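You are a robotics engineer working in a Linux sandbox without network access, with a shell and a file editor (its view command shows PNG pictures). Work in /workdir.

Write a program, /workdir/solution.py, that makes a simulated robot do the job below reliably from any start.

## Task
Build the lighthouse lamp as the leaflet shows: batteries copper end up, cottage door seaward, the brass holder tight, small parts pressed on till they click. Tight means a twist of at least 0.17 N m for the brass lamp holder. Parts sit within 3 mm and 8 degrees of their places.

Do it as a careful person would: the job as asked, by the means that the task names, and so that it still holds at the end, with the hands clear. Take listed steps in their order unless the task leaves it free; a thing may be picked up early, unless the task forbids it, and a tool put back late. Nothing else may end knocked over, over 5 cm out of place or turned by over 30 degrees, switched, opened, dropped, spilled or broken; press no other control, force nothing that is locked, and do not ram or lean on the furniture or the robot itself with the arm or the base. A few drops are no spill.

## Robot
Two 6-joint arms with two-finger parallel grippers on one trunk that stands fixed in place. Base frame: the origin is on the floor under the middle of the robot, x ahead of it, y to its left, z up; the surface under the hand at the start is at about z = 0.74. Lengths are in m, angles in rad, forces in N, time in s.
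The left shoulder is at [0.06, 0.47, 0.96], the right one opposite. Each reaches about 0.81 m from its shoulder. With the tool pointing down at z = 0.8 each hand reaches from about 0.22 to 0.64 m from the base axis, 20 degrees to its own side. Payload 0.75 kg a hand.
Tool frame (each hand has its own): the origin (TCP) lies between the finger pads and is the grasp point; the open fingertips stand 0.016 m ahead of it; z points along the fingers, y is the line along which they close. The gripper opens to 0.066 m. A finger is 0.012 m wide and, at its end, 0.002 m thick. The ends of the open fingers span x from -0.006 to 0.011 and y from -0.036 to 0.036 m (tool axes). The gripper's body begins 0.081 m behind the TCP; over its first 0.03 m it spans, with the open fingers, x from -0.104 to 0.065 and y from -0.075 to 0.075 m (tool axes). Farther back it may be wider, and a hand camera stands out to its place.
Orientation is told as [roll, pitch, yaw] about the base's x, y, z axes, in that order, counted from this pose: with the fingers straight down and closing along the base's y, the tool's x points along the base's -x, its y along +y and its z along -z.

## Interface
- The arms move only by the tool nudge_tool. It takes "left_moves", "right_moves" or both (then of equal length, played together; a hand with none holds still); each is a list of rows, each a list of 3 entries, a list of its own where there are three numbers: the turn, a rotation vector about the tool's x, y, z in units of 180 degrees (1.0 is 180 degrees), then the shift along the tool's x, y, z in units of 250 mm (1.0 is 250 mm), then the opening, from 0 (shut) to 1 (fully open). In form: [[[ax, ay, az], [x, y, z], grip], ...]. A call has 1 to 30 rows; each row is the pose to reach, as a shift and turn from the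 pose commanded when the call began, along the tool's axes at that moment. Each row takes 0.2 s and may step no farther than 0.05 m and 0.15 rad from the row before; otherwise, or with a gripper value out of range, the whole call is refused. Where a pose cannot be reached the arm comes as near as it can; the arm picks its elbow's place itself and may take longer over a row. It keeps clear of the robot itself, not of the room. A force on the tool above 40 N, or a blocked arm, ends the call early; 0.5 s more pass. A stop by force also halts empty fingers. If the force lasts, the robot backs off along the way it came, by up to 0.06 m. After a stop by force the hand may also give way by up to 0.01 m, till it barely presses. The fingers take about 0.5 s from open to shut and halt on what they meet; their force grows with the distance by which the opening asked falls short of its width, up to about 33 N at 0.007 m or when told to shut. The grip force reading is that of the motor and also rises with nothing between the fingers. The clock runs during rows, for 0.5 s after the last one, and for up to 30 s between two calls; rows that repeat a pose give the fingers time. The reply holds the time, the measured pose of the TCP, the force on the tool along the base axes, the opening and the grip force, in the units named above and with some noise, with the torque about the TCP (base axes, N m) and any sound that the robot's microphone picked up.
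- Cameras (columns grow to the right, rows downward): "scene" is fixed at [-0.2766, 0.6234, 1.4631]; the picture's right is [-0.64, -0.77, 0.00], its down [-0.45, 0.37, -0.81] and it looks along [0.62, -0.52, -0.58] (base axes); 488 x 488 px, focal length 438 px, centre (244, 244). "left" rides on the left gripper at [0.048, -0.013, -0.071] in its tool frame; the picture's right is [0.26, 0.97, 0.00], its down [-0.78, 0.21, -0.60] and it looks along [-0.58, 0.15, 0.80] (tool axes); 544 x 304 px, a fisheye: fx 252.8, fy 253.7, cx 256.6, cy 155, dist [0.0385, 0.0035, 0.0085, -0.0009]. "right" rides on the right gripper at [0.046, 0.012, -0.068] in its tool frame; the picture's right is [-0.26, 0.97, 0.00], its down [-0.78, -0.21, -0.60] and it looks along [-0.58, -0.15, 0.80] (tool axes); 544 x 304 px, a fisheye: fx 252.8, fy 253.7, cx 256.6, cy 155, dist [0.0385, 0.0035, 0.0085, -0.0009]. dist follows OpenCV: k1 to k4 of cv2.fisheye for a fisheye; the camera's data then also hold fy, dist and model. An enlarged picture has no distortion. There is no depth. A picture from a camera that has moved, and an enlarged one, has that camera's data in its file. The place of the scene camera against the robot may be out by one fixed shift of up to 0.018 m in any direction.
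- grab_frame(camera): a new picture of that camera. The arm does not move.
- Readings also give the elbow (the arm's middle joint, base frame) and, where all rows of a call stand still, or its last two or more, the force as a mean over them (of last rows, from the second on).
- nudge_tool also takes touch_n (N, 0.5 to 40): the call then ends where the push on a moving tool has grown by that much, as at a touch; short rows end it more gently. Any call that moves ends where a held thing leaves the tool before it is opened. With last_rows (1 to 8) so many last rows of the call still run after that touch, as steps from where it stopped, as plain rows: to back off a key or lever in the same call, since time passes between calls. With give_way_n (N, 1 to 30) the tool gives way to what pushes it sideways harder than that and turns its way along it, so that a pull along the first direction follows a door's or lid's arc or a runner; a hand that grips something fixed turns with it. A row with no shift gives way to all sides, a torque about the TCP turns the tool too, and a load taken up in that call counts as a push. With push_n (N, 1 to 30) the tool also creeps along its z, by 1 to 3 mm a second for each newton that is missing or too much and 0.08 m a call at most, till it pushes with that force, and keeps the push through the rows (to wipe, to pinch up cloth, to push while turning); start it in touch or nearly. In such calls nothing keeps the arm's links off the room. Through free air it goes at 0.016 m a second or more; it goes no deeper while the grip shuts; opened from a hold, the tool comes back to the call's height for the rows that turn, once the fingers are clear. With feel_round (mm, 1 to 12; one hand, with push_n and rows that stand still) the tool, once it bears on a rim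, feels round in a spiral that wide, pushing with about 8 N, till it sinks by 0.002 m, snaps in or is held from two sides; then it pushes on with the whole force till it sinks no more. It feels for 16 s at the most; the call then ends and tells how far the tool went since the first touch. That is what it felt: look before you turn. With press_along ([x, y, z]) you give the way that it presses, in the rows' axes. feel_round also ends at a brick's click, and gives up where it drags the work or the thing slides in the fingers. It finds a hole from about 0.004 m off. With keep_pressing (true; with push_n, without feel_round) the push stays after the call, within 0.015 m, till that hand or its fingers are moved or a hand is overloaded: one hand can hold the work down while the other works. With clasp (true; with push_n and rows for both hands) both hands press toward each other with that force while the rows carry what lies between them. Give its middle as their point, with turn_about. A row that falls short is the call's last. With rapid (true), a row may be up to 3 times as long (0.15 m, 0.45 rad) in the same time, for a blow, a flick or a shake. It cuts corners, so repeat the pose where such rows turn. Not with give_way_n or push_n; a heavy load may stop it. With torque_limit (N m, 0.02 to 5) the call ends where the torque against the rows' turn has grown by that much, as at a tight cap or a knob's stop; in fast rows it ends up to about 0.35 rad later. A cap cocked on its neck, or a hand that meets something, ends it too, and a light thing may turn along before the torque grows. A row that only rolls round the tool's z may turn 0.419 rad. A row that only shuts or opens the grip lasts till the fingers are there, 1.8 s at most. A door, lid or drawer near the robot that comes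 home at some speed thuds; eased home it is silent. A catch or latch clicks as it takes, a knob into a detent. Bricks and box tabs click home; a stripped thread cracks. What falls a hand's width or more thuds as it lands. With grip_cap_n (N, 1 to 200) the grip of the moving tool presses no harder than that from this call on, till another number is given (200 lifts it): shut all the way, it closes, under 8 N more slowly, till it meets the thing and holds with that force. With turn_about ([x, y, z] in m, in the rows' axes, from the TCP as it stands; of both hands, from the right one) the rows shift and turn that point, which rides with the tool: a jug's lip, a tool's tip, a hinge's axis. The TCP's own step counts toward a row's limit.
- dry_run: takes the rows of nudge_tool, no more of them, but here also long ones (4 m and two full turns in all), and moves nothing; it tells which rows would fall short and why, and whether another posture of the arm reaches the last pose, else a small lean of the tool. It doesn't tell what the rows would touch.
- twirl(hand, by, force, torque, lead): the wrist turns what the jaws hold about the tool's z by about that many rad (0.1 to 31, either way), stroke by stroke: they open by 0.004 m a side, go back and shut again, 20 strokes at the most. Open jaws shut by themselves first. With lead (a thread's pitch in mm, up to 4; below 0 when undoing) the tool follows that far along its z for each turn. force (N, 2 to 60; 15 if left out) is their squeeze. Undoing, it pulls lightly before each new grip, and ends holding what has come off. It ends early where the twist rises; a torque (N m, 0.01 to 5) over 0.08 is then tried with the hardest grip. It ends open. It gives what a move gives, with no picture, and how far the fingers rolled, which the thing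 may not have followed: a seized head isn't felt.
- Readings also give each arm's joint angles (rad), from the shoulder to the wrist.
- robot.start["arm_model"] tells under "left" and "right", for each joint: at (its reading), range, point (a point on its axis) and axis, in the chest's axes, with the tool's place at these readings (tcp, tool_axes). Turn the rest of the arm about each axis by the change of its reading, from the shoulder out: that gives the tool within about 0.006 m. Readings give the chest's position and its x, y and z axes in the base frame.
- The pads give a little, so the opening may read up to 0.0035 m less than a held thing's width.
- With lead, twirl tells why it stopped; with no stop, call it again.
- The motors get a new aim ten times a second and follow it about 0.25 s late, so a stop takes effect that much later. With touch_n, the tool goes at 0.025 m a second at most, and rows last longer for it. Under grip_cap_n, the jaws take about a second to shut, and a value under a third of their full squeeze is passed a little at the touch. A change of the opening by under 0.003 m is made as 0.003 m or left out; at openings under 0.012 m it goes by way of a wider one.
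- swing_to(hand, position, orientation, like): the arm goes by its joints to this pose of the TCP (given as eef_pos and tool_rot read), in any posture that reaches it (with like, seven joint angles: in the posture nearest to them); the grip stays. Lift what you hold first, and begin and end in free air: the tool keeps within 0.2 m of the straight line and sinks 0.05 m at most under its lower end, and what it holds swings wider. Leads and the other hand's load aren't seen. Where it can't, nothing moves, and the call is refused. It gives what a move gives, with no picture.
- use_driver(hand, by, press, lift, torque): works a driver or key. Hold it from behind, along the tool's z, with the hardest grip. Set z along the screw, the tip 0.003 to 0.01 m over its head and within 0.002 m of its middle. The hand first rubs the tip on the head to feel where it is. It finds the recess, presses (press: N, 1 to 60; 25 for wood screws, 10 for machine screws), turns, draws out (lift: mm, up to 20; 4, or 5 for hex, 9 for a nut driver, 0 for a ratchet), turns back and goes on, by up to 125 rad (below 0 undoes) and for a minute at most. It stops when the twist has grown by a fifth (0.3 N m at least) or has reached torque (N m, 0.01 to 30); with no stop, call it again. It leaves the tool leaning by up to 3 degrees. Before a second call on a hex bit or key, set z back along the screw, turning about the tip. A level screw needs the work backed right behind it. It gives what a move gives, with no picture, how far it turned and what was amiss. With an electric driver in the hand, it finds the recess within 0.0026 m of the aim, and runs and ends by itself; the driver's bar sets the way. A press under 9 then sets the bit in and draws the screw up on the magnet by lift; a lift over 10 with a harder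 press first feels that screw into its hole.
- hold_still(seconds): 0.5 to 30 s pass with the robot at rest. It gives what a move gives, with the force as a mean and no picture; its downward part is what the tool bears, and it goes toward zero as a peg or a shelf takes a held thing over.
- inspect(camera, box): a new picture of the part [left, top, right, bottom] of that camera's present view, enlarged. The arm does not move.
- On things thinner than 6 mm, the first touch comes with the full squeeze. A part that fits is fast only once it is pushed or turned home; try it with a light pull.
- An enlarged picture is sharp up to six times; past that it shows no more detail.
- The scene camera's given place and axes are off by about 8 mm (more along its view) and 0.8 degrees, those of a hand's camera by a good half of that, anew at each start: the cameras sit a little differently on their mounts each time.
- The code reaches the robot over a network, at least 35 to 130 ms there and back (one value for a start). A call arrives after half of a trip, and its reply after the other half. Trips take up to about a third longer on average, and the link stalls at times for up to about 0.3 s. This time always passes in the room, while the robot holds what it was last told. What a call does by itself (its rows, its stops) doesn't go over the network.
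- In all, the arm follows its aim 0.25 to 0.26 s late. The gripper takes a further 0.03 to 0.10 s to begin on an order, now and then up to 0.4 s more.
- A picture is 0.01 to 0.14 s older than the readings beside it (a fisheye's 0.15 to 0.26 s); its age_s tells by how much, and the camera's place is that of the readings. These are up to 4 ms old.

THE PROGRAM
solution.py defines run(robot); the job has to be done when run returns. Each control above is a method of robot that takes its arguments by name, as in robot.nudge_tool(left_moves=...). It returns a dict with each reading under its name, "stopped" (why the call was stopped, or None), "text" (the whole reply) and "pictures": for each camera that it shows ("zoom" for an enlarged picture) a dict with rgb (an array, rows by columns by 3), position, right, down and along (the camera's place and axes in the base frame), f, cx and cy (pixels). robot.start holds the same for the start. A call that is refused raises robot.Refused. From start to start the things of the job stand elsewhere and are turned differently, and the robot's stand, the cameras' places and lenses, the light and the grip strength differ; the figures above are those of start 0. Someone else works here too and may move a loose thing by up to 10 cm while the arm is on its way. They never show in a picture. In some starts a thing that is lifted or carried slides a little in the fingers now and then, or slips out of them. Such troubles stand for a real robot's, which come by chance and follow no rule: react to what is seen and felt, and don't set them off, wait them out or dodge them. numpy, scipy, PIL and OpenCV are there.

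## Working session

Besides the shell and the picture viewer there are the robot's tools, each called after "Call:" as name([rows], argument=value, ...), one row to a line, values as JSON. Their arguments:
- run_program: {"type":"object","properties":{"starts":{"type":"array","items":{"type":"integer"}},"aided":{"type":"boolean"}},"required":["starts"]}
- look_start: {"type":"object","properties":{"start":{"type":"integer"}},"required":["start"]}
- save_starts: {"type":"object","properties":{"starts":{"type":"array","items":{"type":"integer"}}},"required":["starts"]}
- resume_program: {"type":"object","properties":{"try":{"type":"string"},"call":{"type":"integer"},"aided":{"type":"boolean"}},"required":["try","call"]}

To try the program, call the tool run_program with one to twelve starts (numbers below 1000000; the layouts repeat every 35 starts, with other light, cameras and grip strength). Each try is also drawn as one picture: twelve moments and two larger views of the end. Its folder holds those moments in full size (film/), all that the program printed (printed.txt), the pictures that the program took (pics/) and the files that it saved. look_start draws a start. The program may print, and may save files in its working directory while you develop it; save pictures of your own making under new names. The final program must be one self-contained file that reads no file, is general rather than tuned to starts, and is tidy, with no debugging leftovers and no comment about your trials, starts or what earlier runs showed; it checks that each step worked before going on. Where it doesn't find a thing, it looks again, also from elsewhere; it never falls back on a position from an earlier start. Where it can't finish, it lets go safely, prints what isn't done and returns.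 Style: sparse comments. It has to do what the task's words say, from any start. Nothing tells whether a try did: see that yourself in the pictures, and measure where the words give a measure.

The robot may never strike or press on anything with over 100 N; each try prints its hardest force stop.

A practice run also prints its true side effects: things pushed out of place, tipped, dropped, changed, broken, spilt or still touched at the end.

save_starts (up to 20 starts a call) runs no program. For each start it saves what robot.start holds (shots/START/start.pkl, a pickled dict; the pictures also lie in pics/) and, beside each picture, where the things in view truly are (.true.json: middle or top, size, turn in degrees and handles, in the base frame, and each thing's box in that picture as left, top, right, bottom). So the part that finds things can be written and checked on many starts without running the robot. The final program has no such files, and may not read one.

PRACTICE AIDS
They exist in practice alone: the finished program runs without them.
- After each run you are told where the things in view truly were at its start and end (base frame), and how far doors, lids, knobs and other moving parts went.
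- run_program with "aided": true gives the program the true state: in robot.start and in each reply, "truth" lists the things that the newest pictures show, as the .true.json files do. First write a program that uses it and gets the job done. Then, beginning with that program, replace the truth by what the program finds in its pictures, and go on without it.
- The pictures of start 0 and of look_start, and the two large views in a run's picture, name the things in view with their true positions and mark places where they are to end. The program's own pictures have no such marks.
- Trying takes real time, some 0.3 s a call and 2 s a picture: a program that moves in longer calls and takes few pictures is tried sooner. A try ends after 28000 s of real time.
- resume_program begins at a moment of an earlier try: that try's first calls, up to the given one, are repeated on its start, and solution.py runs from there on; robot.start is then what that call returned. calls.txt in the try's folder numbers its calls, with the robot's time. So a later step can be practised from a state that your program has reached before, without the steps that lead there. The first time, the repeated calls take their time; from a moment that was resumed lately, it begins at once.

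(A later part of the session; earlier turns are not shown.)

```bash
cd /workdir && cat src/d_view.py src/f_see.py
```

```text
# ---------------------------------------------------------------- pictures

# Against the table's colour: redness, blueness and log brightness, then their spreads.
PAINTS = {
    "white": (-0.10, 0.28, 0.30, 0.035, 0.07, 0.28), "cream": (-0.07, -0.06, 0.35, 0.035, 0.12, 0.15),
    "slate": (-0.19, 0.50, -0.13, 0.035, 0.07, 0.17), "black": (-0.12, 0.45, -1.00, 0.08, 0.22, 0.22),
    "hole": (0.00, 0.00, -0.90, 0.06, 0.16, 0.20),
    "red": (0.85, 0.14, -0.50, 0.16, 0.16, 0.22), "copper": (0.31, -0.32, -0.40, 0.09, 0.17, 0.22),
    "brass": (0.00, -0.55, -0.40, 0.07, 0.22, 0.27), "yellow": (0.02, -0.75, -0.15, 0.05, 0.20, 0.20),
    "navy": (-0.22, 1.00, -0.55, 0.11, 0.18, 0.17), "blue": (-0.42, 1.00, -0.30, 0.09, 0.16, 0.20),
    "land": (-0.30, -0.10, -0.12, 0.035, 0.07, 0.17), "sea": (-0.38, 0.66, 0.12, 0.035, 0.06, 0.15)}


def likeness(colours, mean, spread):
    distance = sum(np.square((colour - m) / s) for colour, m, s in zip(colours, mean, spread))
    return -3 * np.log(1 + distance / 4) - np.log(spread[0] * spread[1] * spread[2], dtype=np.float32)


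class View:
    """An undistorted picture with the camera's pose T, and the things that may hide others."""

    def __init__(self, picture, T=None):
        self.rgb, self.f = picture["rgb"], picture["f"]
        self.c = np.array([picture["cx"], picture["cy"]]) - 0.5
        self.T, self.blockers = camera_pose(picture) if T is None else T, []

    def tones(self):
        smooth = cv2.GaussianBlur(self.rgb.astype(np.float32), (0, 0), 0.8)
        return cv2.transform(smooth, np.float32([[0.33, 0.34, 0.33], [1, -1, 0], [0.5, 0.5, -1]]))

    def shed(self):
        """Drops the large layers, which can be worked out again."""
        for layer in ("tones", "evidence"):
            vars(self).pop(layer, None)

    def weigh_colours(self, spared=()):
        """For each paint, how much likelier it is than the table at each pixel; nothing where the blockers are."""
        r, g, b = (c / float(wood) for c, wood in zip(cv2.split(cv2.GaussianBlur(self.rgb.astype(np.float32), (0, 0), 0.8)), self.arm.wood))
        level = (r + g + b) / 3 + 0.25
        w = np.log(level / 1.25)
        colours, shade = ((r - g) / level + 0.085 * w, (b - g) / level - 0.27 * w, w), np.clip(-w, 0, 0.7)
        table = likeness(colours, (0.008, -0.01, 0), (0.02 + 0.03 * shade, 0.05 + 0.12 * shade, 0.22))
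        self.evidence = {name: np.clip(likeness(colours, v[:3], v[3:]) - table, -4, 14) for name, v in PAINTS.items()}
        beaten = np.maximum(functools.reduce(np.maximum, self.evidence.values()) - 5, 0)
        for name, evidence in self.evidence.items():
            self.evidence[name] = np.clip((evidence - beaten) / 3, -1, 1)
        self.evidence["any"], self.free = np.zeros_like(w), np.ones(w.shape, np.uint8)
        self.bare = (np.abs(colours[0]) < 0.075) & (np.abs(colours[1]) < 0.17) & (np.abs(w) < 0.45)
        self.white = self.evidence["white"] > 0.3
        self.ignore(self.blockers[:1])
        self.ignore(self.blockers[1:], spared=spared)

    def ignore(self, things, margin=2, spared=()):
        self.free &= (1 - cv2.dilate(self.mask(things), np.ones((2 * margin + 1,) * 2))) | self.mask(spared)
        for evidence in vars(self).get("evidence", {}).values():
            evidence *= self.free

    def mask(self, things):
        image = np.zeros(self.rgb.shape[:2], np.uint8)
        for mesh, T in things:
            corners = np.clip(self.pixel(apply(T, mesh.V)), -9000, 9000).round().astype(np.int32)
            for face in corners[mesh.F[mesh.facing(apply(inv(T), self.T[:3, 3]))]]:
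                cv2.fillConvexPoly(image, face, 1)
        return image

    def render(self, mesh, T, across=20):
        """A grid of pixels on the mesh, their paints, and the area that each stands for."""
        u = self.pixel(apply(T, mesh.V))
        low, size = u.min(0), np.ptp(u, axis=0)
        step = max(1.0, math.sqrt(size.prod()) / across)
        grid = low + step * (np.mgrid[:size[0] / step, :size[1] / step].reshape(2, -1).T + 0.5)
        depth, face = mesh.cast(apply(inv(T), self.T[:3, 3]), self.ray(grid) @ T[:3, :3])
        return grid[depth < 9], mesh.paint[face[depth < 9]], step * step

    def support(self, u, paint):
        """The evidence for these paints at these pixels, which may be stacked along a first axis."""
        u, out = np.reshape(u, (-1, len(paint), 2)).astype(np.float32), 0
        for name in np.unique(paint):
            out += cv2.remap(self.evidence[name], u[:, paint == name], None, cv2.INTER_NEAREST).sum(1)
        return out

    def pixel(self, P):
        v = apply(inv(self.T), P)
        return self.c + self.f * v[..., :2] / np.maximum(v[..., 2:], 1e-3)

    def ray(self, u):
        d = (np.asarray(u, float) - self.c) / self.f
        return np.concatenate([d, np.ones(d.shape[:-1] + (1,))], -1) @ self.T[:3, :3].T

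    def on_level(self, u, z):
        d = self.ray(u)
        return self.T[:3, 3] + d * (z - self.T[2, 3]) / np.minimum(d[..., 2:], -1e-3)

    def inside(self, u, margin=3):
        return np.all((u > margin) & (u < np.array(self.rgb.shape[1::-1]) - 1 - margin), axis=-1)

    def hidden(self, P, things, slack=0.0008):
        eye, out = self.T[:3, 3], np.zeros(len(P), bool)
        for mesh, T in things:
            rays = (P - eye) @ T[:3, :3]
            out |= mesh.cast(apply(inv(T), eye), rays)[0] < 1 - slack / np.linalg.norm(rays, axis=1)
        return out

    def outline(self, mesh, T, count=400):
        """Points, directions and weights along the mesh's visible edges, in its own frame."""
        A, B, weight = mesh.edges(apply(inv(T), self.T[:3, 3]))
        length = np.minimum(np.linalg.norm(self.pixel(apply(T, A)) - self.pixel(apply(T, B)), axis=1), 1500)
        ends = np.cumsum(length)
        at = np.arange(1, ends[-1], max(2.5, ends[-1] / (2.5 * count)))
        k = np.searchsorted(ends, at)
        P = B[k] + (A[k] - B[k]) * ((ends[k] - at) / length[k])[:, None]
        keep = np.flatnonzero(self.inside(self.pixel(apply(T, P))))
        keep = keep[~self.hidden(apply(T, P[keep]), [(mesh, T)] + self.blockers)]
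        return P[keep], (B - A)[k[keep]], weight[k[keep]]

    def sample(self, image, u):
        u = u.astype(np.float32)
        return cv2.remap(image, u[..., 0], u[..., 1], cv2.INTER_LINEAR, borderMode=cv2.BORDER_REPLICATE)

    def find_edges(self, u, n, reach):
        """Offsets and strengths of the four clearest edges along each normal."""
        s = np.arange(-int(reach) - 3, int(reach) + 4)
        along = n[:, ::-1] * (1, -1)
        line = sum(self.sample(self.tones, (u + k * along)[:, None] + s[None, :, None] * n[:, None]) for k in (-1.5, 0, 1.5))
        g = np.linalg.norm(line[:, 2:] - line[:, :-2], axis=2) / 3
        a, b, c = g[:, :-2], g[:, 1:-1], g[:, 2:]
        height = np.where((b > a) & (b >= c), b, 0) / (line[:, 2:-2, 0] / 3 + 25)
        offset = s[2:-2] + 0.5 * (a - c) / np.minimum(a - 2 * b + c, -1e-6)
        best = np.argsort(-height, axis=1)[:, :4]
        return np.take_along_axis(offset, best, 1), np.take_along_axis(height, best, 1)

    def edge_rows(self, mesh, T, reach, count=400):
        """Linear equations for a step of T from the edges found near the outline."""
        P, D, weight = self.outline(mesh, T, count)
        if len(P) < 8:
            return np.zeros((0, 6)), np.zeros((0, 4)), np.zeros((0, 4)), np.zeros(0)
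        W = apply(T, P)
        u = self.pixel(W)
        t = self.pixel(apply(T, P + D * 1e-3)) - u
        n = t[:, ::-1] * (1, -1) / np.maximum(np.linalg.norm(t, axis=1), 1e-12)[:, None]
        offset, height = self.find_edges(u, n, reach)
        v = apply(inv(self.T), W)
        g = (np.c_[n, -np.sum(n * v[:, :2], axis=1) / v[:, 2]] * (self.f / v[:, 2:])) @ self.T[:3, :3].T
        return np.c_[g, np.cross(W - T[:3, 3], g)], offset, height, weight


def camera_pose(picture):
    u, _, v = np.linalg.svd(np.array([picture["right"], picture["down"], picture["along"]], float).T)
    return pose(picture["position"], u @ v)


class Fit:
    """A pose fitted to a picture's edges; score is the share of the outline that lies on an edge."""

    def __init__(self, view, mesh, T, spread, reaches=(12, 6, 3), start=None, axes=None, count=400):
        B = np.kron(np.eye(2), np.eye(3) if axes is None else axes)
        prior = B @ np.diag(1 / np.square(spread)) @ B.T
        self.T, self.score, self.count, self.info = T if start is None else start, 0.0, 0, np.zeros((6, 6))
        fine = max(0.7, 0.5 * mesh.rough * view.f / norm(apply(T, mesh.middle) - view.T[:3, 3]))
        for reach in np.maximum(reaches, 3 * fine):
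            J, offset, height, weight = view.edge_rows(mesh, self.T, reach, count)
            if not len(J):
                self.score = 0.0
                return
            trust = np.clip(height / 0.04 - 0.4, 0, 1) * np.sqrt(height / np.maximum(height.max(1), 1e-6)[:, None])
            step, off = np.zeros(6), gap(self.T, T)
            for sigma in np.maximum(reach * np.array([0.6, 0.45, 0.33, 0.25, 0.2, 0.2]), fine):
                like = trust * np.exp(-0.5 * ((offset - (J @ step)[:, None]) / sigma) ** 2)
                total = like.sum(1)
                aim = (like * offset).sum(1) / np.maximum(total, 1e-9)
                w = weight * total / (total + 0.15) / (sigma ** 2 * max(1.0, len(J) / 150))
                self.info = (J.T * w) @ J
                step = np.linalg.solve(self.info + prior, (J.T * w) @ aim - prior @ off)
            self.T = moved(self.T, step)
            hit = ((np.abs(offset - (J @ step)[:, None]) < 2.2 * fine) & (trust > 0.3)).any(1)
            self.score, self.count = float(hit @ weight / weight.sum()), int(hit.sum())


# ---------------------------------------------------------------- finding things

def on_table(P):
    return (P[..., 0] > 0.15) & (P[..., 0] < 0.86) & (np.abs(P[..., 1]) < 0.78)


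def grounded(mesh, T):
    """The pose, set on the table if it is about that high."""
    low = apply(T, mesh.V)[:, 2].min() - TABLE
    return shifted(T, -UP * low * (low < 0.005))


def judge(view, thing):
    """The share of the thing that is in view, and how well the colours there agree."""
    u, paint, _ = view.render(thing.mesh, thing.T)
    if not len(u):
        return 0.0, 0.0
    seen = cv2.remap(view.free, u[None].astype(np.float32), None, cv2.INTER_NEAREST)[0] > 0
    return seen.mean(), view.support(u, paint)[0] / max((seen & (paint != "any")).sum(), 1)


def guesses(view, kind, rest, centre, area, level):
    """The poses of a kind at rest that best cover a patch of its paint, with the evidence for each."""
    found, spot = [], view.on_level(centre, level + kind.mesh.middle[2])
    for R in kind.headings(rest):
        T = kind.resting(spot, R, level)
        u, paint, each = view.render(kind.mesh, T, 60 if kind.name == "rack" else 16)
        u, paint = u[paint != "any"], paint[paint != "any"]
        if not 0.3 < len(u) * each / area < 12:
            break
        reach = 0.3 * np.ptp(u, axis=0).max() + 2
        shifts = centre - u.mean(0) + np.mgrid[-1:1:13j, -1:1:13j].reshape(2, -1).T * reach
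        if kind.name == "rack":
            shifts = centre - u
        score = view.support(u + shifts[:, None], paint) * each
        middle = apply(T, kind.mesh.middle)
        found.append((score.max(), shifted(T, view.on_level(view.pixel(middle) + shifts[score.argmax()], middle[2]) - middle)))
    return sorted(found, key=lambda item: -item[0])


def slid(view, mesh, T, reach, plane=np.eye(3)[:2]):
    """The pose, slid in a plane to where the mesh's paints fit best, and the evidence for it there."""
    u, paint, each = view.render(mesh, T)
    if not len(u):
        return T, 0.0
    middle, shifts = apply(T, mesh.middle), np.mgrid[-1:1:21j, -1:1:21j].reshape(2, -1).T @ plane * reach
    score = view.support(u + (view.pixel(middle + shifts) - view.pixel(middle))[:, None], paint)
    return shifted(T, shifts[score >= score.max() - 0.02 * len(u)].mean(0)), score.max() * each


def spot_things(view, rests, keep=2, level=TABLE, leaning=False):
    """Everything in a picture that looks like one of these kinds, in one of the orientations given for it.
    So many guesses are kept for each patch and orientation. Leaning things may be well off these orientations."""
    found = []
    spread = [0.005, 0.005, 0.003, 0.25, 0.25, 0.25] if leaning else [0.005, 0.005, 0.0012, 0.01, 0.01, 0.2]
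    for paint in {kind.paint for kind in rests}:
        evidence = np.maximum(view.evidence[paint], view.evidence[{"navy": "blue", "brass": "yellow"}.get(paint, paint)])
        patches = cv2.morphologyEx((evidence > 0.6).astype(np.uint8), cv2.MORPH_CLOSE, np.ones((3, 3)))
        _, _, stats, centres = cv2.connectedComponentsWithStats(patches)
        for area, centre in zip(stats[1:, 4], centres[1:]):
            spot = view.on_level(centre, level + 0.015)
            true_area = area * (apply(inv(view.T), spot)[2] / view.f / MM) ** 2
            if not on_table(spot) or not 40 < true_area < 9000 or area < 25:
                continue
            tries = [(score, kind, T) for kind in rests if kind.paint == paint for rest in rests[kind]
                     for score, T in guesses(view, kind, rest, centre, area, level)[:keep]]
            most = max([item[0] for item in tries] + [0.4 * area])
            reach = np.clip(0.003 * view.f / norm(spot - view.T[:3, 3]), 5, 14)
            for score, kind, T in sorted(tries, key=lambda item: -item[0])[:40]:
                if score > 0.7 * most:
                    fit = Fit(view, kind.mesh, T, spread, (2 * reach, reach) * leaning + (reach, 0.6 * reach, 3), count=150)
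                    thing = Thing(kind, fit.T)
                    thing.eye = view.T[:3, 3]
                    share, agreement = judge(view, thing)
                    thing.quality = fit.score * max(agreement, 0) ** 0.5 * min(1, score / most) * np.interp(share, (0.45, 0.6, 0.9), (0, 0.8, 1))
                    thing.T, thing.quality = grounded(kind.mesh, fit.T), thing.quality - 0.1 * leaning
                    if thing.quality > 0.4:
                        found.append(thing)
    return found


def same(a, b):
    return a.kind is b.kind and norm(a.middle - b.middle) < 0.016


def choose(sightings, counts, doubts):
    """The things that the sightings, a list for each picture, best agree on; less trust goes to doubtful ones."""
    def votes(thing):
        total = sum(max([other.quality ** 6 for other in things if same(thing, other)] + [0]) for things in sightings)
        return (total + 0.5 * thing.quality ** 6) * 0.1 ** doubts(thing)

    def apart(thing, other):
        off_sight = norm(np.cross(other.middle - thing.eye, unit(thing.middle - thing.eye)))
        return off_sight > 0.012 and norm((other.middle - thing.middle)[:2]) > 0.8 * (other.kind.size[1] + thing.kind.size[1]) + 0.004

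    chosen = []
    for thing in sorted((thing for things in sightings for thing in things), key=votes, reverse=True):
        if sum(other.kind is thing.kind for other in chosen) < counts[thing.kind] and all(apart(thing, other) for other in chosen):
            chosen.append(thing)
    return chosen
```

Call:
run_program(starts=[59,60,61,62,63,64,65,66,67])

```text
start 59: the program ran to its end; ended at 1862 s after 1055 calls; force stops 0; side effects: none; picture: runs/056_start59/film.png
truly, at the start (base frame, m): tower ring middle [0.556, -0.001, 0.754], turned -87.0 degrees; tower ring middle [0.382, 0.35, 0.754], turned -118.0 degrees; tower ring middle [0.372, 0.195, 0.754], turned 83.0 degrees; tower ring middle [0.57, 0.101, 0.754], turned -93.0 degrees; tower ring middle [0.266, 0.2, 0.754], turned -72.0 degrees; night light battery middle [0.646, -0.279, 0.765], turned 14.0 degrees; night light battery middle [0.356, -0.215, 0.765], turned -171.0 degrees; night light battery middle [0.516, -0.129, 0.765], turned 18.0 degrees; lighthouse gallery middle [0.283, 0.313, 0.749], turned 61.0 degrees; lantern glass middle [0.435, 0.435, 0.767], turned -156.0 degrees; lantern dome middle [0.56, 0.225, 0.759], turned -166.0 degrees; toy cottage middle [0.272, -0.136, 0.769], turned 178.0 degrees; cottage roof middle [0.328, -0.403, 0.758], turned -66.0 degrees; brass lamp holder middle [0.238, 0.142, 0.751], turned 134.0 degrees; night light bulb middle [0.569, -0.138, 0.748], turned 93.0 degrees; brass finial middle [0.424, -0.283, 0.747], turned 28.0 degrees
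truly, at the end (base frame, m): tower ring middle [0.428, 0.056, 0.782], turned 166.0 degrees; tower ring middle [0.431, 0.07, 0.88], turned 101.0 degrees; tower ring middle [0.372, 0.195, 0.754], turned 83.0 degrees; tower ring middle [0.57, 0.101, 0.754], turned -93.0 degrees; tower ring middle [0.266, 0.2, 0.754], turned -72.0 degrees; night light battery middle [0.433, -0.047, 0.787], turned -51.0 degrees; lighthouse gallery middle [0.283, 0.313, 0.749], turned 61.0 degrees; lantern glass middle [0.435, 0.435, 0.767], turned -156.0 degrees; lantern dome middle [0.56, 0.225, 0.759], turned -166.0 degrees; toy cottage middle [0.433, -0.047, 0.791], turned -90.0 degrees; cottage roof middle [0.432, -0.047, 0.832], turned -90.0 degrees; brass lamp holder middle [0.238, 0.142, 0.751], turned 134.0 degrees; night light bulb middle [0.569, -0.138, 0.748], turned 93.0 degrees; brass finial middle [0.424, -0.283, 0.747], turned 28.0 degrees; toy buoy middle [0.364, 0.012, 0.777], turned -162.0 degrees; chimney pot middle [0.432, -0.047, 0.853], turned -175.0 degrees
Setback: the right arm was held up.
Setback: the ring 59 cannot be set down as it is held.
Setback: the ring 59 cannot be set down as it is held.
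Setback: the ring 59 cannot be set down as it is held.
Setback: the left arm was held up.
Setback: the ring 55 is not where it was.
Setback: the ring 55 is not where it was.
Setback: the ring 55 is not where it was.
Setback: the ring 55 is not where it was.
Setback: the ring 55 is not where it was.
Setback: the ring 55 is not where it was.
Setback: the ring 55 is not where it was.
Setback: the ring 55 is not where it was.
Setback: the ring 55 is not to be found.
Setback: the ring 55 is not to be found.
Setback: the ring 55 is not to be found.
Not done: ring 55, ring 51, ring 47, ring 43, gallery, holder, bulb, glass, dome, finial.

start 60: the program ran to its end; ended at 1464 s after 812 calls; force stops 0; side effects: none; picture: runs/056_start60/film.png
truly, at the start (base frame, m): tower ring middle [0.321, 0.16, 0.754], turned 151.0 degrees; tower ring middle [0.471, 0.288, 0.754], turned 130.0 degrees; tower ring middle [0.401, 0.503, 0.754], turned 5.0 degrees; tower ring middle [0.604, 0.508, 0.754], turned 1.0 degrees; tower ring middle [0.427, 0.402, 0.754], turned -48.0 degrees; night light battery middle [0.584, -0.038, 0.765], turned 49.0 degrees; night light battery middle [0.457, -0.361, 0.765], turned -133.0 degrees; night light battery middle [0.49, -0.147, 0.765], turned -102.0 degrees; lighthouse gallery middle [0.591, 0.15, 0.749], turned -155.0 degrees; lantern glass middle [0.583, 0.351, 0.767], turned 166.0 degrees; lantern dome middle [0.278, 0.362, 0.759], turned -178.0 degrees; toy cottage middle [0.328, -0.045, 0.769], turned -78.0 degrees; cottage roof middle [0.283, -0.15, 0.758], turned -98.0 degrees; brass lamp holder middle [0.358, 0.275, 0.751], turned -104.0 degrees; night light bulb middle [0.597, 0.026, 0.748], turned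 -82.0 degrees; brass finial middle [0.453, 0.19, 0.747], turned 152.0 degrees
truly, at the end (base frame, m): tower ring middle [0.486, 0.108, 0.782], turned 176.0 degrees; tower ring middle [0.487, 0.108, 0.804], turned -30.0 degrees; tower ring middle [0.486, 0.108, 0.826], turned 7.0 degrees; tower ring middle [0.486, 0.108, 0.848], turned -21.0 degrees; tower ring middle [0.487, 0.108, 0.87], turned 68.0 degrees; night light battery middle [0.486, -0.016, 0.787], turned -173.0 degrees; night light battery middle [0.487, 0.006, 0.787], turned 7.0 degrees; lighthouse gallery middle [0.487, 0.108, 0.887], turned -126.0 degrees; lantern glass middle [0.486, 0.108, 0.917], turned -156.0 degrees; lantern dome middle [0.485, 0.109, 0.956], turned -71.0 degrees; toy cottage middle [0.488, 0.006, 0.791], turned -92.0 degrees; cottage roof middle [0.489, 0.005, 0.832], turned -92.0 degrees; brass lamp holder middle [0.486, 0.108, 0.901], turned 15.0 degrees; brass finial middle [0.485, 0.109, 0.977], turned -149.0 degrees; toy buoy middle [0.42, 0.067, 0.777], turned -100.0 degrees; chimney pot middle [0.489, 0.005, 0.853], turned 177.0 degrees
Setback: the bulb is not where it was.
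Setback: the finial is not where it was.
Setback: the roof cannot be set down as it is held.
Setback: the holder is not seen in its place.
The lamp is built.

start 61: the program ran to its end; ended at 1607 s after 878 calls; force stops 0; side effects: none; picture: runs/056_start61/film.png
truly, at the start (base frame, m): tower ring middle [0.402, 0.243, 0.754], turned -77.0 degrees; tower ring middle [0.39, 0.334, 0.754], turned 19.0 degrees; tower ring middle [0.526, 0.443, 0.754], turned -73.0 degrees; tower ring middle [0.673, 0.297, 0.754], turned -27.0 degrees; tower ring middle [0.373, 0.16, 0.754], turned 30.0 degrees; night light battery middle [0.384, -0.03, 0.765], turned 70.0 degrees; night light battery middle [0.656, -0.255, 0.765], turned -141.0 degrees; night light battery middle [0.64, -0.022, 0.765], turned -26.0 degrees; lighthouse gallery middle [0.562, 0.263, 0.749], turned -147.0 degrees; lantern glass middle [0.482, 0.535, 0.767], turned 81.0 degrees; lantern dome middle [0.384, 0.433, 0.759], turned -87.0 degrees; toy cottage middle [0.491, -0.16, 0.769], turned -152.0 degrees; cottage roof middle [0.421, -0.399, 0.758], turned 49.0 degrees; brass lamp holder middle [0.316, 0.148, 0.751], turned -93.0 degrees; night light bulb middle [0.327, -0.157, 0.748], turned 52.0 degrees; brass finial middle [0.356, 0.051, 0.747], turned 123.0 degrees
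truly, at the end (base frame, m): tower ring middle [0.524, 0.113, 0.782], turned -40.0 degrees; tower ring middle [0.523, 0.114, 0.804], turned 71.0 degrees; tower ring middle [0.522, 0.115, 0.826], turned 103.0 degrees; tower ring middle [0.523, 0.114, 0.848], turned -25.0 degrees; tower ring middle [0.523, 0.114, 0.87], turned 170.0 degrees; night light battery middle [0.536, 0.012, 0.787], turned 21.0 degrees; lighthouse gallery middle [0.523, 0.114, 0.887], turned 149.0 degrees; lantern glass middle [0.524, 0.113, 0.917], turned -72.0 degrees; lantern dome middle [0.524, 0.113, 0.956], turned -2.0 degrees; toy cottage middle [0.536, 0.012, 0.791], turned -86.0 degrees; cottage roof middle [0.536, 0.013, 0.832], turned -86.0 degrees; brass lamp holder middle [0.524, 0.113, 0.901], turned 35.0 degrees; night light bulb middle [0.524, 0.113, 0.919], turned -141.0 degrees; brass finial middle [0.524, 0.113, 0.977], turned -147.0 degrees; toy buoy middle [0.463, 0.065, 0.777], turned -140.0 degrees; chimney pot middle [0.536, 0.013, 0.853], turned 168.0 degrees
The lamp is built.

start 62: the program ran to its end; ended at 1440 s after 767 calls; force stops 0; side effects: none; picture: runs/056_start62/film.png
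truly, at the start (base frame, m): tower ring middle [0.464, 0.2, 0.754], turned -151.0 degrees; tower ring middle [0.354, -0.363, 0.754], turned -102.0 degrees; tower ring middle [0.598, 0.054, 0.754], turned 35.0 degrees; tower ring middle [0.267, -0.004, 0.754], turned 46.0 degrees; tower ring middle [0.322, -0.091, 0.754], turned 66.0 degrees; night light battery middle [0.407, -0.297, 0.765], turned 75.0 degrees; night light battery middle [0.596, -0.293, 0.765], turned 37.0 degrees; night light battery middle [0.594, -0.201, 0.765], turned -115.0 degrees; lighthouse gallery middle [0.547, 0.36, 0.749], turned 49.0 degrees; lantern glass middle [0.286, 0.155, 0.767], turned -130.0 degrees; lantern dome middle [0.363, 0.064, 0.759], turned 113.0 degrees; toy cottage middle [0.259, -0.396, 0.769], turned 81.0 degrees; cottage roof middle [0.462, -0.433, 0.758], turned -30.0 degrees; brass lamp holder middle [0.455, 0.015, 0.751], turned -152.0 degrees; night light bulb middle [0.546, -0.546, 0.748], turned 71.0 degrees; brass finial middle [0.304, -0.147, 0.747], turned 21.0 degrees
truly, at the end (base frame, m): tower ring middle [0.469, -0.092, 0.782], turned -116.0 degrees; tower ring middle [0.469, -0.092, 0.804], turned -39.0 degrees; tower ring middle [0.469, -0.093, 0.826], turned 16.0 degrees; tower ring middle [0.469, -0.092, 0.848], turned -79.0 degrees; tower ring middle [0.469, -0.092, 0.87], turned -72.0 degrees; night light battery middle [0.48, -0.193, 0.787], turned 94.0 degrees; lighthouse gallery middle [0.47, -0.092, 0.887], turned -51.0 degrees; lantern glass middle [0.469, -0.092, 0.917], turned 123.0 degrees; lantern dome middle [0.468, -0.092, 0.956], turned 80.0 degrees; toy cottage middle [0.48, -0.194, 0.791], turned -87.0 degrees; cottage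 roof middle [0.479, -0.194, 0.832], turned 93.0 degrees; brass lamp holder middle [0.469, -0.091, 0.901], turned -179.0 degrees; night light bulb middle [0.469, -0.091, 0.919], turned 149.0 degrees; brass finial middle [0.468, -0.092, 0.977], turned -90.0 degrees; toy buoy middle [0.408, -0.139, 0.777], turned 50.0 degrees; toy boat middle [0.414, -0.2, 0.773], turned 93.0 degrees
Setback: the buoy has moved.
The lamp is built.

start 63: the program ran to its end; ended at 1552 s after 850 calls; force stops 0; side effects: none; picture: runs/056_start63/film.png
truly, at the start (base frame, m): tower ring middle [0.357, 0.404, 0.754], turned -176.0 degrees; tower ring middle [0.446, 0.319, 0.754], turned -152.0 degrees; tower ring middle [0.311, 0.638, 0.754], turned -15.0 degrees; tower ring middle [0.567, 0.364, 0.754], turned 145.0 degrees; tower ring middle [0.251, 0.321, 0.754], turned -36.0 degrees; night light battery middle [0.504, 0.236, 0.765], turned -17.0 degrees; night light battery middle [0.504, -0.281, 0.765], turned -58.0 degrees; night light battery middle [0.28, -0.059, 0.765], turned -155.0 degrees; lighthouse gallery middle [0.557, 0.512, 0.749], turned 94.0 degrees; lantern glass middle [0.327, 0.502, 0.767], turned -77.0 degrees; lantern dome middle [0.477, 0.606, 0.759], turned -24.0 degrees; toy cottage middle [0.353, -0.123, 0.769], turned 3.0 degrees; cottage roof middle [0.359, -0.231, 0.758], turned -151.0 degrees; brass lamp holder middle [0.217, 0.138, 0.751], turned 142.0 degrees; night light bulb middle [0.509, 0.112, 0.748], turned 27.0 degrees; brass finial middle [0.22, 0.219, 0.747], turned -31.0 degrees
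truly, at the end (base frame, m): tower ring middle [0.432, 0.206, 0.782], turned -18.0 degrees; tower ring middle [0.432, 0.206, 0.804], turned -156.0 degrees; tower ring middle [0.433, 0.206, 0.826], turned 89.0 degrees; tower ring middle [0.434, 0.206, 0.848], turned 103.0 degrees; tower ring middle [0.433, 0.206, 0.87], turned 10.0 degrees; night light battery middle [0.434, 0.083, 0.787], turned -94.0 degrees; night light battery middle [0.436, 0.105, 0.787], turned 137.0 degrees; lighthouse gallery middle [0.432, 0.206, 0.887], turned -85.0 degrees; lantern glass middle [0.432, 0.206, 0.917], turned 108.0 degrees; lantern dome middle [0.432, 0.207, 0.956], turned 156.0 degrees; toy cottage middle [0.435, 0.104, 0.791], turned -91.0 degrees; cottage roof middle [0.435, 0.103, 0.832], turned 89.0 degrees; brass lamp holder middle [0.431, 0.206, 0.901], turned -150.0 degrees; night light bulb middle [0.431, 0.206, 0.919], turned 93.0 degrees; brass finial middle [0.432, 0.207, 0.977], turned -99.0 degrees; toy buoy middle [0.366, 0.164, 0.777], turned 177.0 degrees
The lamp is built.

start 64: the program ran to its end; ended at 1582 s after 877 calls; force stops 0; side effects: none; picture: runs/056_start64/film.png
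truly, at the start (base frame, m): tower ring middle [0.231, 0.277, 0.754], turned 116.0 degrees; tower ring middle [0.549, 0.048, 0.754], turned 110.0 degrees; tower ring middle [0.487, 0.155, 0.754], turned -7.0 degrees; tower ring middle [0.559, 0.472, 0.754], turned 96.0 degrees; tower ring middle [0.63, 0.299, 0.754], turned 70.0 degrees; night light battery middle [0.489, -0.44, 0.765], turned -5.0 degrees; night light battery middle [0.437, -0.162, 0.765], turned -152.0 degrees; night light battery middle [0.538, -0.113, 0.765], turned 50.0 degrees; lighthouse gallery middle [0.492, 0.241, 0.749], turned 18.0 degrees; lantern glass middle [0.285, 0.362, 0.767], turned 5.0 degrees; lantern dome middle [0.514, 0.363, 0.759], turned 80.0 degrees; toy cottage middle [0.62, -0.326, 0.769], turned 2.0 degrees; cottage roof middle [0.396, -0.415, 0.758], turned 118.0 degrees; brass lamp holder middle [0.386, 0.369, 0.751], turned 66.0 degrees; night light bulb middle [0.199, -0.186, 0.748], turned -115.0 degrees; brass finial middle [0.339, -0.177, 0.747], turned 65.0 degrees
truly, at the end (base frame, m): tower ring middle [0.437, 0.058, 0.782], turned -179.0 degrees; tower ring middle [0.438, 0.059, 0.804], turned 87.0 degrees; tower ring middle [0.438, 0.058, 0.826], turned 129.0 degrees; tower ring middle [0.438, 0.058, 0.848], turned -37.0 degrees; tower ring middle [0.438, 0.057, 0.87], turned 47.0 degrees; night light battery middle [0.437, -0.044, 0.787], turned -39.0 degrees; night light battery middle [0.438, -0.022, 0.787], turned 59.0 degrees; lighthouse gallery middle [0.437, 0.058, 0.887], turned -126.0 degrees; lantern glass middle [0.437, 0.059, 0.917], turned 112.0 degrees; lantern dome middle [0.437, 0.059, 0.956], turned 176.0 degrees; toy cottage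 middle [0.437, -0.044, 0.791], turned -93.0 degrees; cottage roof middle [0.438, -0.045, 0.832], turned 87.0 degrees; brass lamp holder middle [0.436, 0.059, 0.901], turned -107.0 degrees; brass finial middle [0.437, 0.059, 0.977], turned 129.0 degrees; toy buoy middle [0.37, 0.018, 0.777], turned -173.0 degrees; chimney pot middle [0.438, -0.045, 0.853], turned -89.0 degrees
Setback: the bulb has moved.
Setback: the buoy has moved.
Setback: the boat is not where it was.
Setback: the holder is not seen in its place.
The lamp is built.

start 65: the program ran to its end; ended at 694 s after 369 calls; force stops 13, the hardest at 48 N; side effects: none; picture: runs/056_start65/film.png
truly, at the start (base frame, m): tower ring middle [0.524, 0.173, 0.754], turned -121.0 degrees; tower ring middle [0.594, 0.062, 0.754], turned 55.0 degrees; tower ring middle [0.408, 0.385, 0.754], turned -87.0 degrees; tower ring middle [0.612, 0.152, 0.754], turned -55.0 degrees; tower ring middle [0.543, 0.253, 0.754], turned -89.0 degrees; night light battery middle [0.5, -0.509, 0.765], turned 36.0 degrees; night light battery middle [0.49, -0.35, 0.765], turned -103.0 degrees; night light battery middle [0.573, -0.123, 0.765], turned -36.0 degrees; lighthouse gallery middle [0.667, 0.241, 0.749], turned -73.0 degrees; lantern glass middle [0.552, 0.327, 0.767], turned -154.0 degrees; lantern dome middle [0.325, 0.183, 0.759], turned 171.0 degrees; toy cottage middle [0.717, -0.371, 0.769], turned -92.0 degrees; cottage roof middle [0.444, -0.441, 0.758], turned 174.0 degrees; brass lamp holder middle [0.385, 0.246, 0.751], turned 7.0 degrees; night light bulb middle [0.614, -0.127, 0.748], turned 57.0 degrees; brass finial middle [0.387, 0.133, 0.747], turned -21.0 degrees
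truly, at the end (base frame, m): tower ring middle [0.524, 0.173, 0.754], turned -121.0 degrees; tower ring middle [0.594, 0.062, 0.754], turned 55.0 degrees; tower ring middle [0.408, 0.385, 0.754], turned -87.0 degrees; tower ring middle [0.612, 0.152, 0.754], turned -55.0 degrees; tower ring middle [0.543, 0.253, 0.754], turned -89.0 degrees; night light battery middle [0.5, -0.509, 0.765], turned 36.0 degrees; night light battery middle [0.483, -0.075, 0.787], turned 176.0 degrees; night light battery middle [0.311, -0.361, 0.747], turned 180.0 degrees; lighthouse gallery middle [0.667, 0.241, 0.749], turned -73.0 degrees; lantern glass middle [0.552, 0.327, 0.767], turned -154.0 degrees; lantern dome middle [0.325, 0.183, 0.759], turned 171.0 degrees; toy cottage middle [0.717, -0.371, 0.769], turned -92.0 degrees; cottage roof middle [0.444, -0.441, 0.758], turned 174.0 degrees; brass lamp holder middle [0.385, 0.246, 0.751], turned 7.0 degrees; brass finial middle [0.387, 0.133, 0.747], turned -21.0 degrees; toy buoy middle [0.391, -0.332, 0.748], turned -47.0 degrees
Setback: the battery has moved.
Setback: the right arm was held up.
Setback: the right arm was held up.
Setback: the right arm was held up.
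Setback: the right arm was held up.
Setback: the right arm was held up.
Setback: the right arm was held up.
Setback: the right arm was held up.
Setback: the right arm was held up.
Setback: the right arm was held up.
Setback: the right arm was held up.
Setback: the right arm was held up.
Setback: the right arm was held up.
Setback: the right arm was held up.
Not done: battery, battery, buoy, boat, cottage, roof, chimney, ring 59, ring 55, ring 51, ring 47, ring 43, gallery, holder, bulb, glass, dome, finial.

start 66: the program ran to its end; ended at 1640 s after 900 calls; force stops 0; side effects: none; picture: runs/056_start66/film.png
truly, at the start (base frame, m): tower ring middle [0.611, 0.44, 0.754], turned 122.0 degrees; tower ring middle [0.712, 0.271, 0.754], turned -104.0 degrees; tower ring middle [0.531, 0.222, 0.754], turned 72.0 degrees; tower ring middle [0.431, 0.202, 0.754], turned 156.0 degrees; tower ring middle [0.346, 0.339, 0.754], turned -117.0 degrees; night light battery middle [0.529, -0.283, 0.765], turned 112.0 degrees; night light battery middle [0.529, -0.37, 0.765], turned 90.0 degrees; night light battery middle [0.456, -0.402, 0.765], turned -90.0 degrees; lighthouse gallery middle [0.342, 0.159, 0.749], turned -31.0 degrees; lantern glass middle [0.44, 0.383, 0.767], turned -160.0 degrees; lantern dome middle [0.561, 0.321, 0.759], turned 33.0 degrees; toy cottage middle [0.637, 0.089, 0.769], turned 151.0 degrees; cottage roof middle [0.325, -0.151, 0.758], turned 95.0 degrees; brass lamp holder middle [0.353, 0.083, 0.751], turned -132.0 degrees; night light bulb middle [0.366, -0.315, 0.748], turned 76.0 degrees; brass finial middle [0.361, 0.031, 0.747], turned 15.0 degrees
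truly, at the end (base frame, m): tower ring middle [0.528, 0.057, 0.782], turned 91.0 degrees; tower ring middle [0.528, 0.057, 0.804], turned 163.0 degrees; tower ring middle [0.528, 0.058, 0.826], turned 163.0 degrees; tower ring middle [0.528, 0.058, 0.848], turned -94.0 degrees; tower ring middle [0.528, 0.058, 0.87], turned 137.0 degrees; lighthouse gallery middle [0.529, 0.058, 0.887], turned 80.0 degrees; lantern glass middle [0.529, 0.059, 0.917], turned 77.0 degrees; lantern dome middle [0.529, 0.06, 0.956], turned -74.0 degrees; toy cottage middle [0.535, -0.044, 0.791], turned -89.0 degrees; cottage roof middle [0.534, -0.044, 0.832], turned -89.0 degrees; brass lamp holder middle [0.529, 0.058, 0.901], turned -35.0 degrees; brass finial middle [0.529, 0.06, 0.977], turned 105.0 degrees; toy buoy middle [0.465, 0.013, 0.777], turned -108.0 degrees; chimney pot middle [0.534, -0.044, 0.853], turned 175.0 degrees; toy boat middle [0.469, -0.049, 0.773], turned -90.0 degrees
Setback: the cottage is not where it was.
Setback: the buoy has moved.
The lamp is built.

start 67: the program ran to its end; ended at 1528 s after 850 calls; force stops 0; side effects: none; picture: runs/056_start67/film.png
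truly, at the start (base frame, m): tower ring middle [0.397, 0.274, 0.754], turned 135.0 degrees; tower ring middle [0.306, 0.335, 0.754], turned -89.0 degrees; tower ring middle [0.307, 0.07, 0.754], turned -158.0 degrees; tower ring middle [0.619, 0.025, 0.754], turned 122.0 degrees; tower ring middle [0.592, 0.257, 0.754], turned -71.0 degrees; night light battery middle [0.344, -0.15, 0.765], turned 66.0 degrees; night light battery middle [0.577, -0.145, 0.765], turned 174.0 degrees; night light battery middle [0.629, -0.367, 0.765], turned -1.0 degrees; lighthouse gallery middle [0.616, 0.405, 0.749], turned 165.0 degrees; lantern glass middle [0.478, 0.439, 0.767], turned -96.0 degrees; lantern dome middle [0.275, 0.469, 0.759], turned 56.0 degrees; toy cottage middle [0.296, -0.263, 0.769], turned -141.0 degrees; cottage roof middle [0.429, -0.401, 0.758], turned -178.0 degrees; brass lamp holder middle [0.576, 0.482, 0.751], turned -146.0 degrees; night light bulb middle [0.424, -0.174, 0.748], turned -136.0 degrees; brass finial middle [0.345, 0.201, 0.747], turned 131.0 degrees
truly, at the end (base frame, m): tower ring middle [0.478, 0.057, 0.782], turned -37.0 degrees; tower ring middle [0.478, 0.056, 0.804], turned 84.0 degrees; tower ring middle [0.477, 0.056, 0.826], turned -7.0 degrees; tower ring middle [0.477, 0.056, 0.848], turned 167.0 degrees; tower ring middle [0.478, 0.056, 0.87], turned -54.0 degrees; night light battery middle [0.484, -0.045, 0.787], turned -15.0 degrees; night light battery middle [0.484, -0.023, 0.787], turned -178.0 degrees; night light battery middle [0.485, -0.067, 0.787], turned 17.0 degrees; lighthouse gallery middle [0.478, 0.057, 0.887], turned 91.0 degrees; lantern glass middle [0.477, 0.057, 0.917], turned -27.0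 degrees; lantern dome middle [0.477, 0.057, 0.956], turned -124.0 degrees; toy cottage middle [0.485, -0.045, 0.791], turned -90.0 degrees; cottage roof middle [0.484, -0.045, 0.832], turned -90.0 degrees; brass lamp holder middle [0.479, 0.058, 0.901], turned -128.0 degrees; night light bulb middle [0.479, 0.058, 0.919], turned -159.0 degrees; brass finial middle [0.477, 0.057, 0.977], turned -154.0 degrees
The lamp is built.
```

View /workdir/runs/056_start59/film.png

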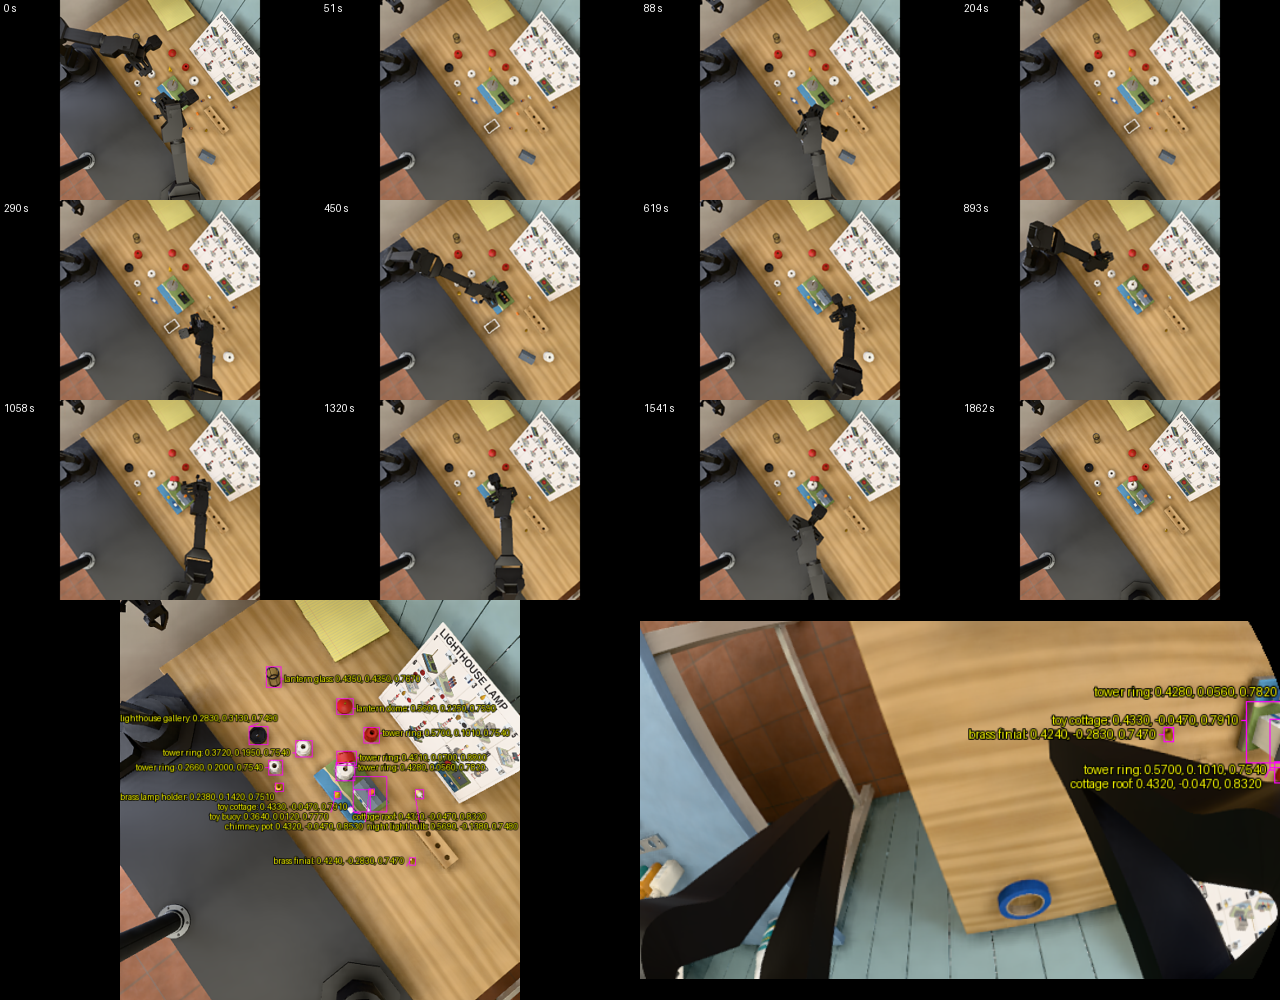

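View /workdir/runs/056_start65/film.png

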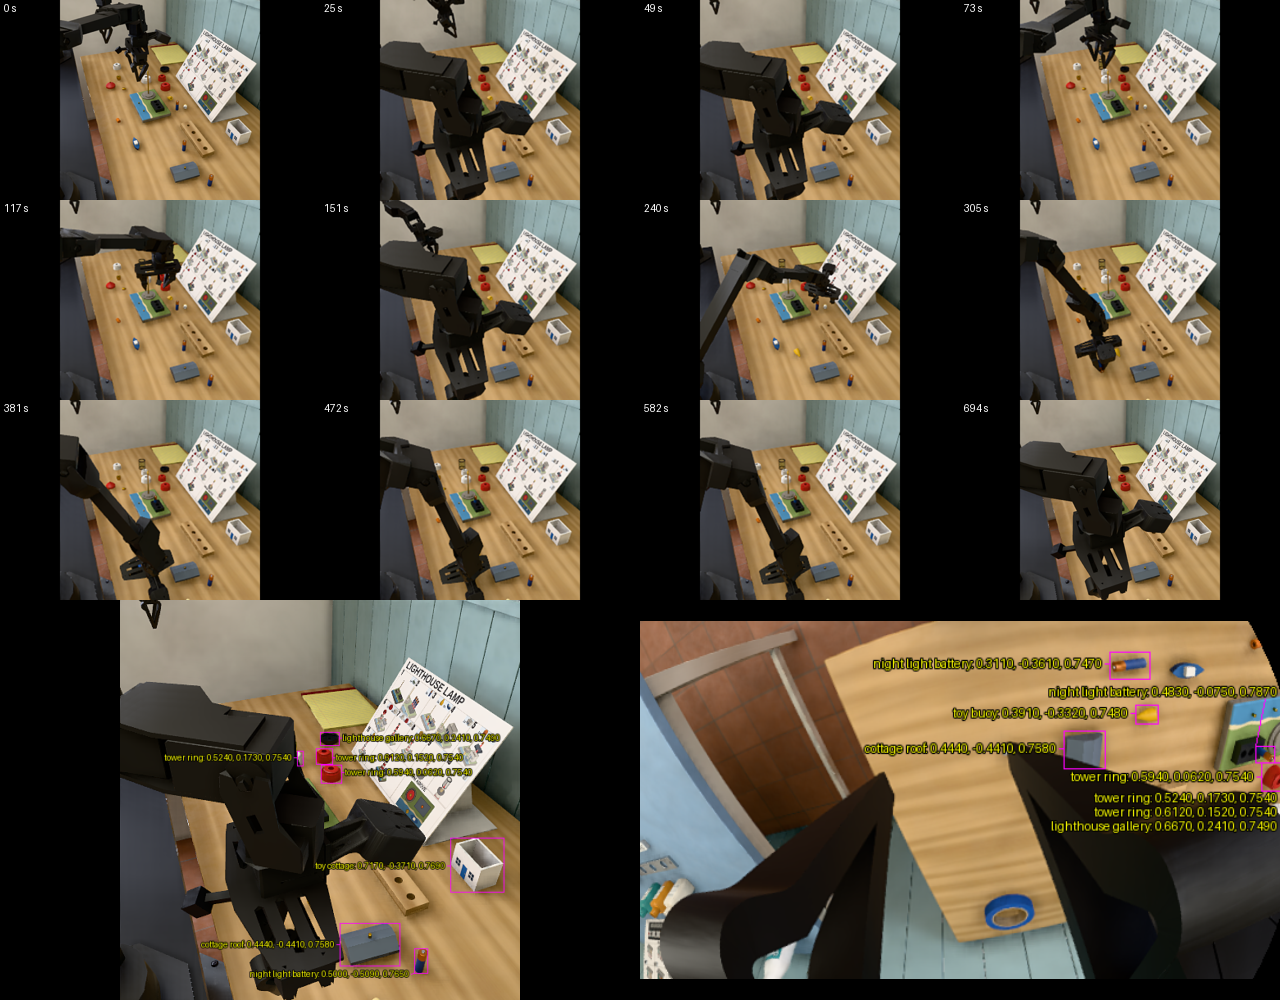

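```bash
cd /workdir && cat tools/both.py tools/main.py tools/live.py && ls runs/056_start59 runs/056_start65 && wc -l runs/056_start65/calls.txt
```

```text
import os
_n=os.getcwd().split('start')[-1]
exec(open('/workdir/tools/'+('drop' if _n in open('/workdir/tools/dropstarts.txt').read().split() else 'main')+'.py').read())
import os
os.environ['OMP_NUM_THREADS']=os.environ['OPENBLAS_NUM_THREADS']='1'
import sys; sys.path.insert(0,'/workdir/tools')
from live import *
import traceback, resource
cv2.setNumThreads(1)
def run(robot):
    REC[0]=rb=Rec(robot); t=time.time()
    try:
        job=restore(robot.start) if robot.start['time']>1 else Builder(rb)
        job.build(); undone=SEATS[job.done:]
        log('END',[s.kind.name for s in undone],round(time.time()-t),'s real',round(time.process_time()),'s cpu',resource.getrusage(0).ru_maxrss//1024,'MB')
    except Exception: log(traceback.format_exc()[-1200:])
"""sources as one namespace + logging, for experiments"""
import glob, pickle, sys, time, os, types, functools
for _f in sorted(glob.glob('/workdir/src/*.py')): exec(compile(open(_f).read(),_f,'exec'))
np.set_printoptions(suppress=True,precision=4,linewidth=200)
class Rec:
    """passes calls on and counts them"""
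    def __init__(s,robot): s.r=robot; s.start=robot.start; s.Refused=robot.Refused; s.n=0; s.last=robot.start
    def __getattr__(s,n):
        if n.startswith('__'): raise AttributeError(n)
        def f(**k):
            s.n+=1; r=getattr(s.r,n)(**k)
            if 'time' in r:
                s.last=r
                extra=[l for l in r['text'].split('\n') if not l.startswith(('time','left_','right_','chest','left joints','right joints')) and 'joints allow' not in l and not l.startswith('stops so far')]
                extra=[l for l in extra if 'stops so far' not in l]
                if extra or r['stopped']: log('   REPLY',n,r['stopped'],' | '.join(extra)[:400])
            return r
        return f
REC=[None]; LOG=[None]
def log(*a):
    if LOG[0] is None: LOG[0]=open('log.txt','w',buffering=1)
    print(REC[0].n if REC[0] else 0,*a,file=LOG[0])
def pack(v,**k):
    return dict(png=cv2.imencode('.png',v.rgb)[1],f=v.f,c=v.c,hand=v.arm.hand,width=v.width,read=v.read,T=v.T,**k)
def mm(v,n=1): return np.round(np.asarray(v)*1e3,n).tolist()
MESHES={id(k.mesh):k.name for k in KINDS.values()}; MESHES[id(BASE)]='BASE'; MESHES[id(LEAFLET)]='LEAFLET'
class Saver(pickle.Pickler):
    def persistent_id(s,o):
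        if isinstance(o,Rec): return ('robot',)
        if isinstance(o,Kind): return ('kind',o.name)
        if isinstance(o,Seat): return ('seat',SEATS.index(o))
        if isinstance(o,Mesh) and id(o) in MESHES: return ('mesh',MESHES[id(o)])
        if isinstance(o,(Heights,View)): return ('none',)
class Loader(pickle.Unpickler):
    def find_class(s,m,n): return globals()[n] if m=='live' else super().find_class(m,n)
    def load(s):
        job,n=super().load(); job.__dict__.setdefault('refuted',[]); job.__dict__.setdefault('foreign',np.zeros((900,500),bool)); job.__dict__.setdefault('upset',set()); job.__dict__.setdefault('done',len(job.built))
        for t in [*job.loose,*job.built.values()]:
            for k,v in dict(hauls_left=5,misses=0,examined=False,eye=None,lay=t.T,fast=False).items(): t.__dict__.setdefault(k,v)
        return job,n
    def persistent_load(s,p):
        return {'robot':lambda:REC[0],'kind':lambda:KINDS[p[1]],'seat':lambda:SEATS[p[1]],'none':lambda:None,'mesh':lambda:KINDS[p[1]].mesh if p[1] in KINDS else globals()[p[1]]}[p[0]]()
def checkpoint(job,label=''):
    r=job.arms[0].call('hold_still',seconds=.5); os.makedirs('ck',exist_ok=True); c,job.cached=job.cached,None
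    with open(f"ck/{r['time']:.1f}_{r['left_eef_pos'][0]:.3f}_{r['right_eef_pos'][0]:.3f}.pkl",'wb') as f: Saver(f).dump((job,REC[0].n))
    job.cached=c; log('CHECKPOINT',len(job.built),label,'t',r['time'])
def restore(start):
    fs=glob.glob('/workdir/runs/*/ck/*.pkl')
    def d(f):
        t,a,b=map(float,os.path.basename(f)[:-4].split('_')); return (round(abs(t-start['time'])/2+abs(a-start['left_eef_pos'][0])*300+abs(b-start['right_eef_pos'][0])*300,1),-os.path.getmtime(f))
    f=min(fs,key=d); job,n=Loader(open(f,'rb')).load(); REC[0].n=n; job.__dict__.setdefault('lost',None); job.__dict__.setdefault('sweeps',0); job.sounds=job.arms[1].sounds=job.arms[0].sounds; log('RESTORED',f,d(f)[0]); return job
def keep(view,tag,things=(),**k):
    os.makedirs('views',exist_ok=True)
    pickle.dump(pack(view,tag=tag,tool=view.tool,things=[(MESHES[id(m)],T) for m,T in things],blockers=[(MESHES[id(m)],T) for m,T in view.blockers if id(m) in MESHES],wood=view.arm.wood,**k),open(f"views/{REC[0].n:04d}_{tag.replace(' ','')}.pkl",'wb'))
def watch(cls,name,after=None,before=None):
    f=getattr(cls,name)
    @functools.wraps(f)
    def g(*a,**k):
        pre=before(*a,**k) if before else None
        try: r=f(*a,**k)
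        except Trouble as e: log('  TROUBLE in',name,':',e); raise
        if after: after(r,pre,*a,**k)
        return r
    setattr(cls,name,g)
if os.path.exists('/workdir/tools/hooks.py'): exec(compile(open('/workdir/tools/hooks.py').read(),'hooks.py','exec'))
runs/056_start59:
calls.txt
film
film.png
pics
printed.txt
solution.py

runs/056_start65:
calls.txt
film
film.png
pics
printed.txt
solution.py
369 runs/056_start65/calls.txt
```

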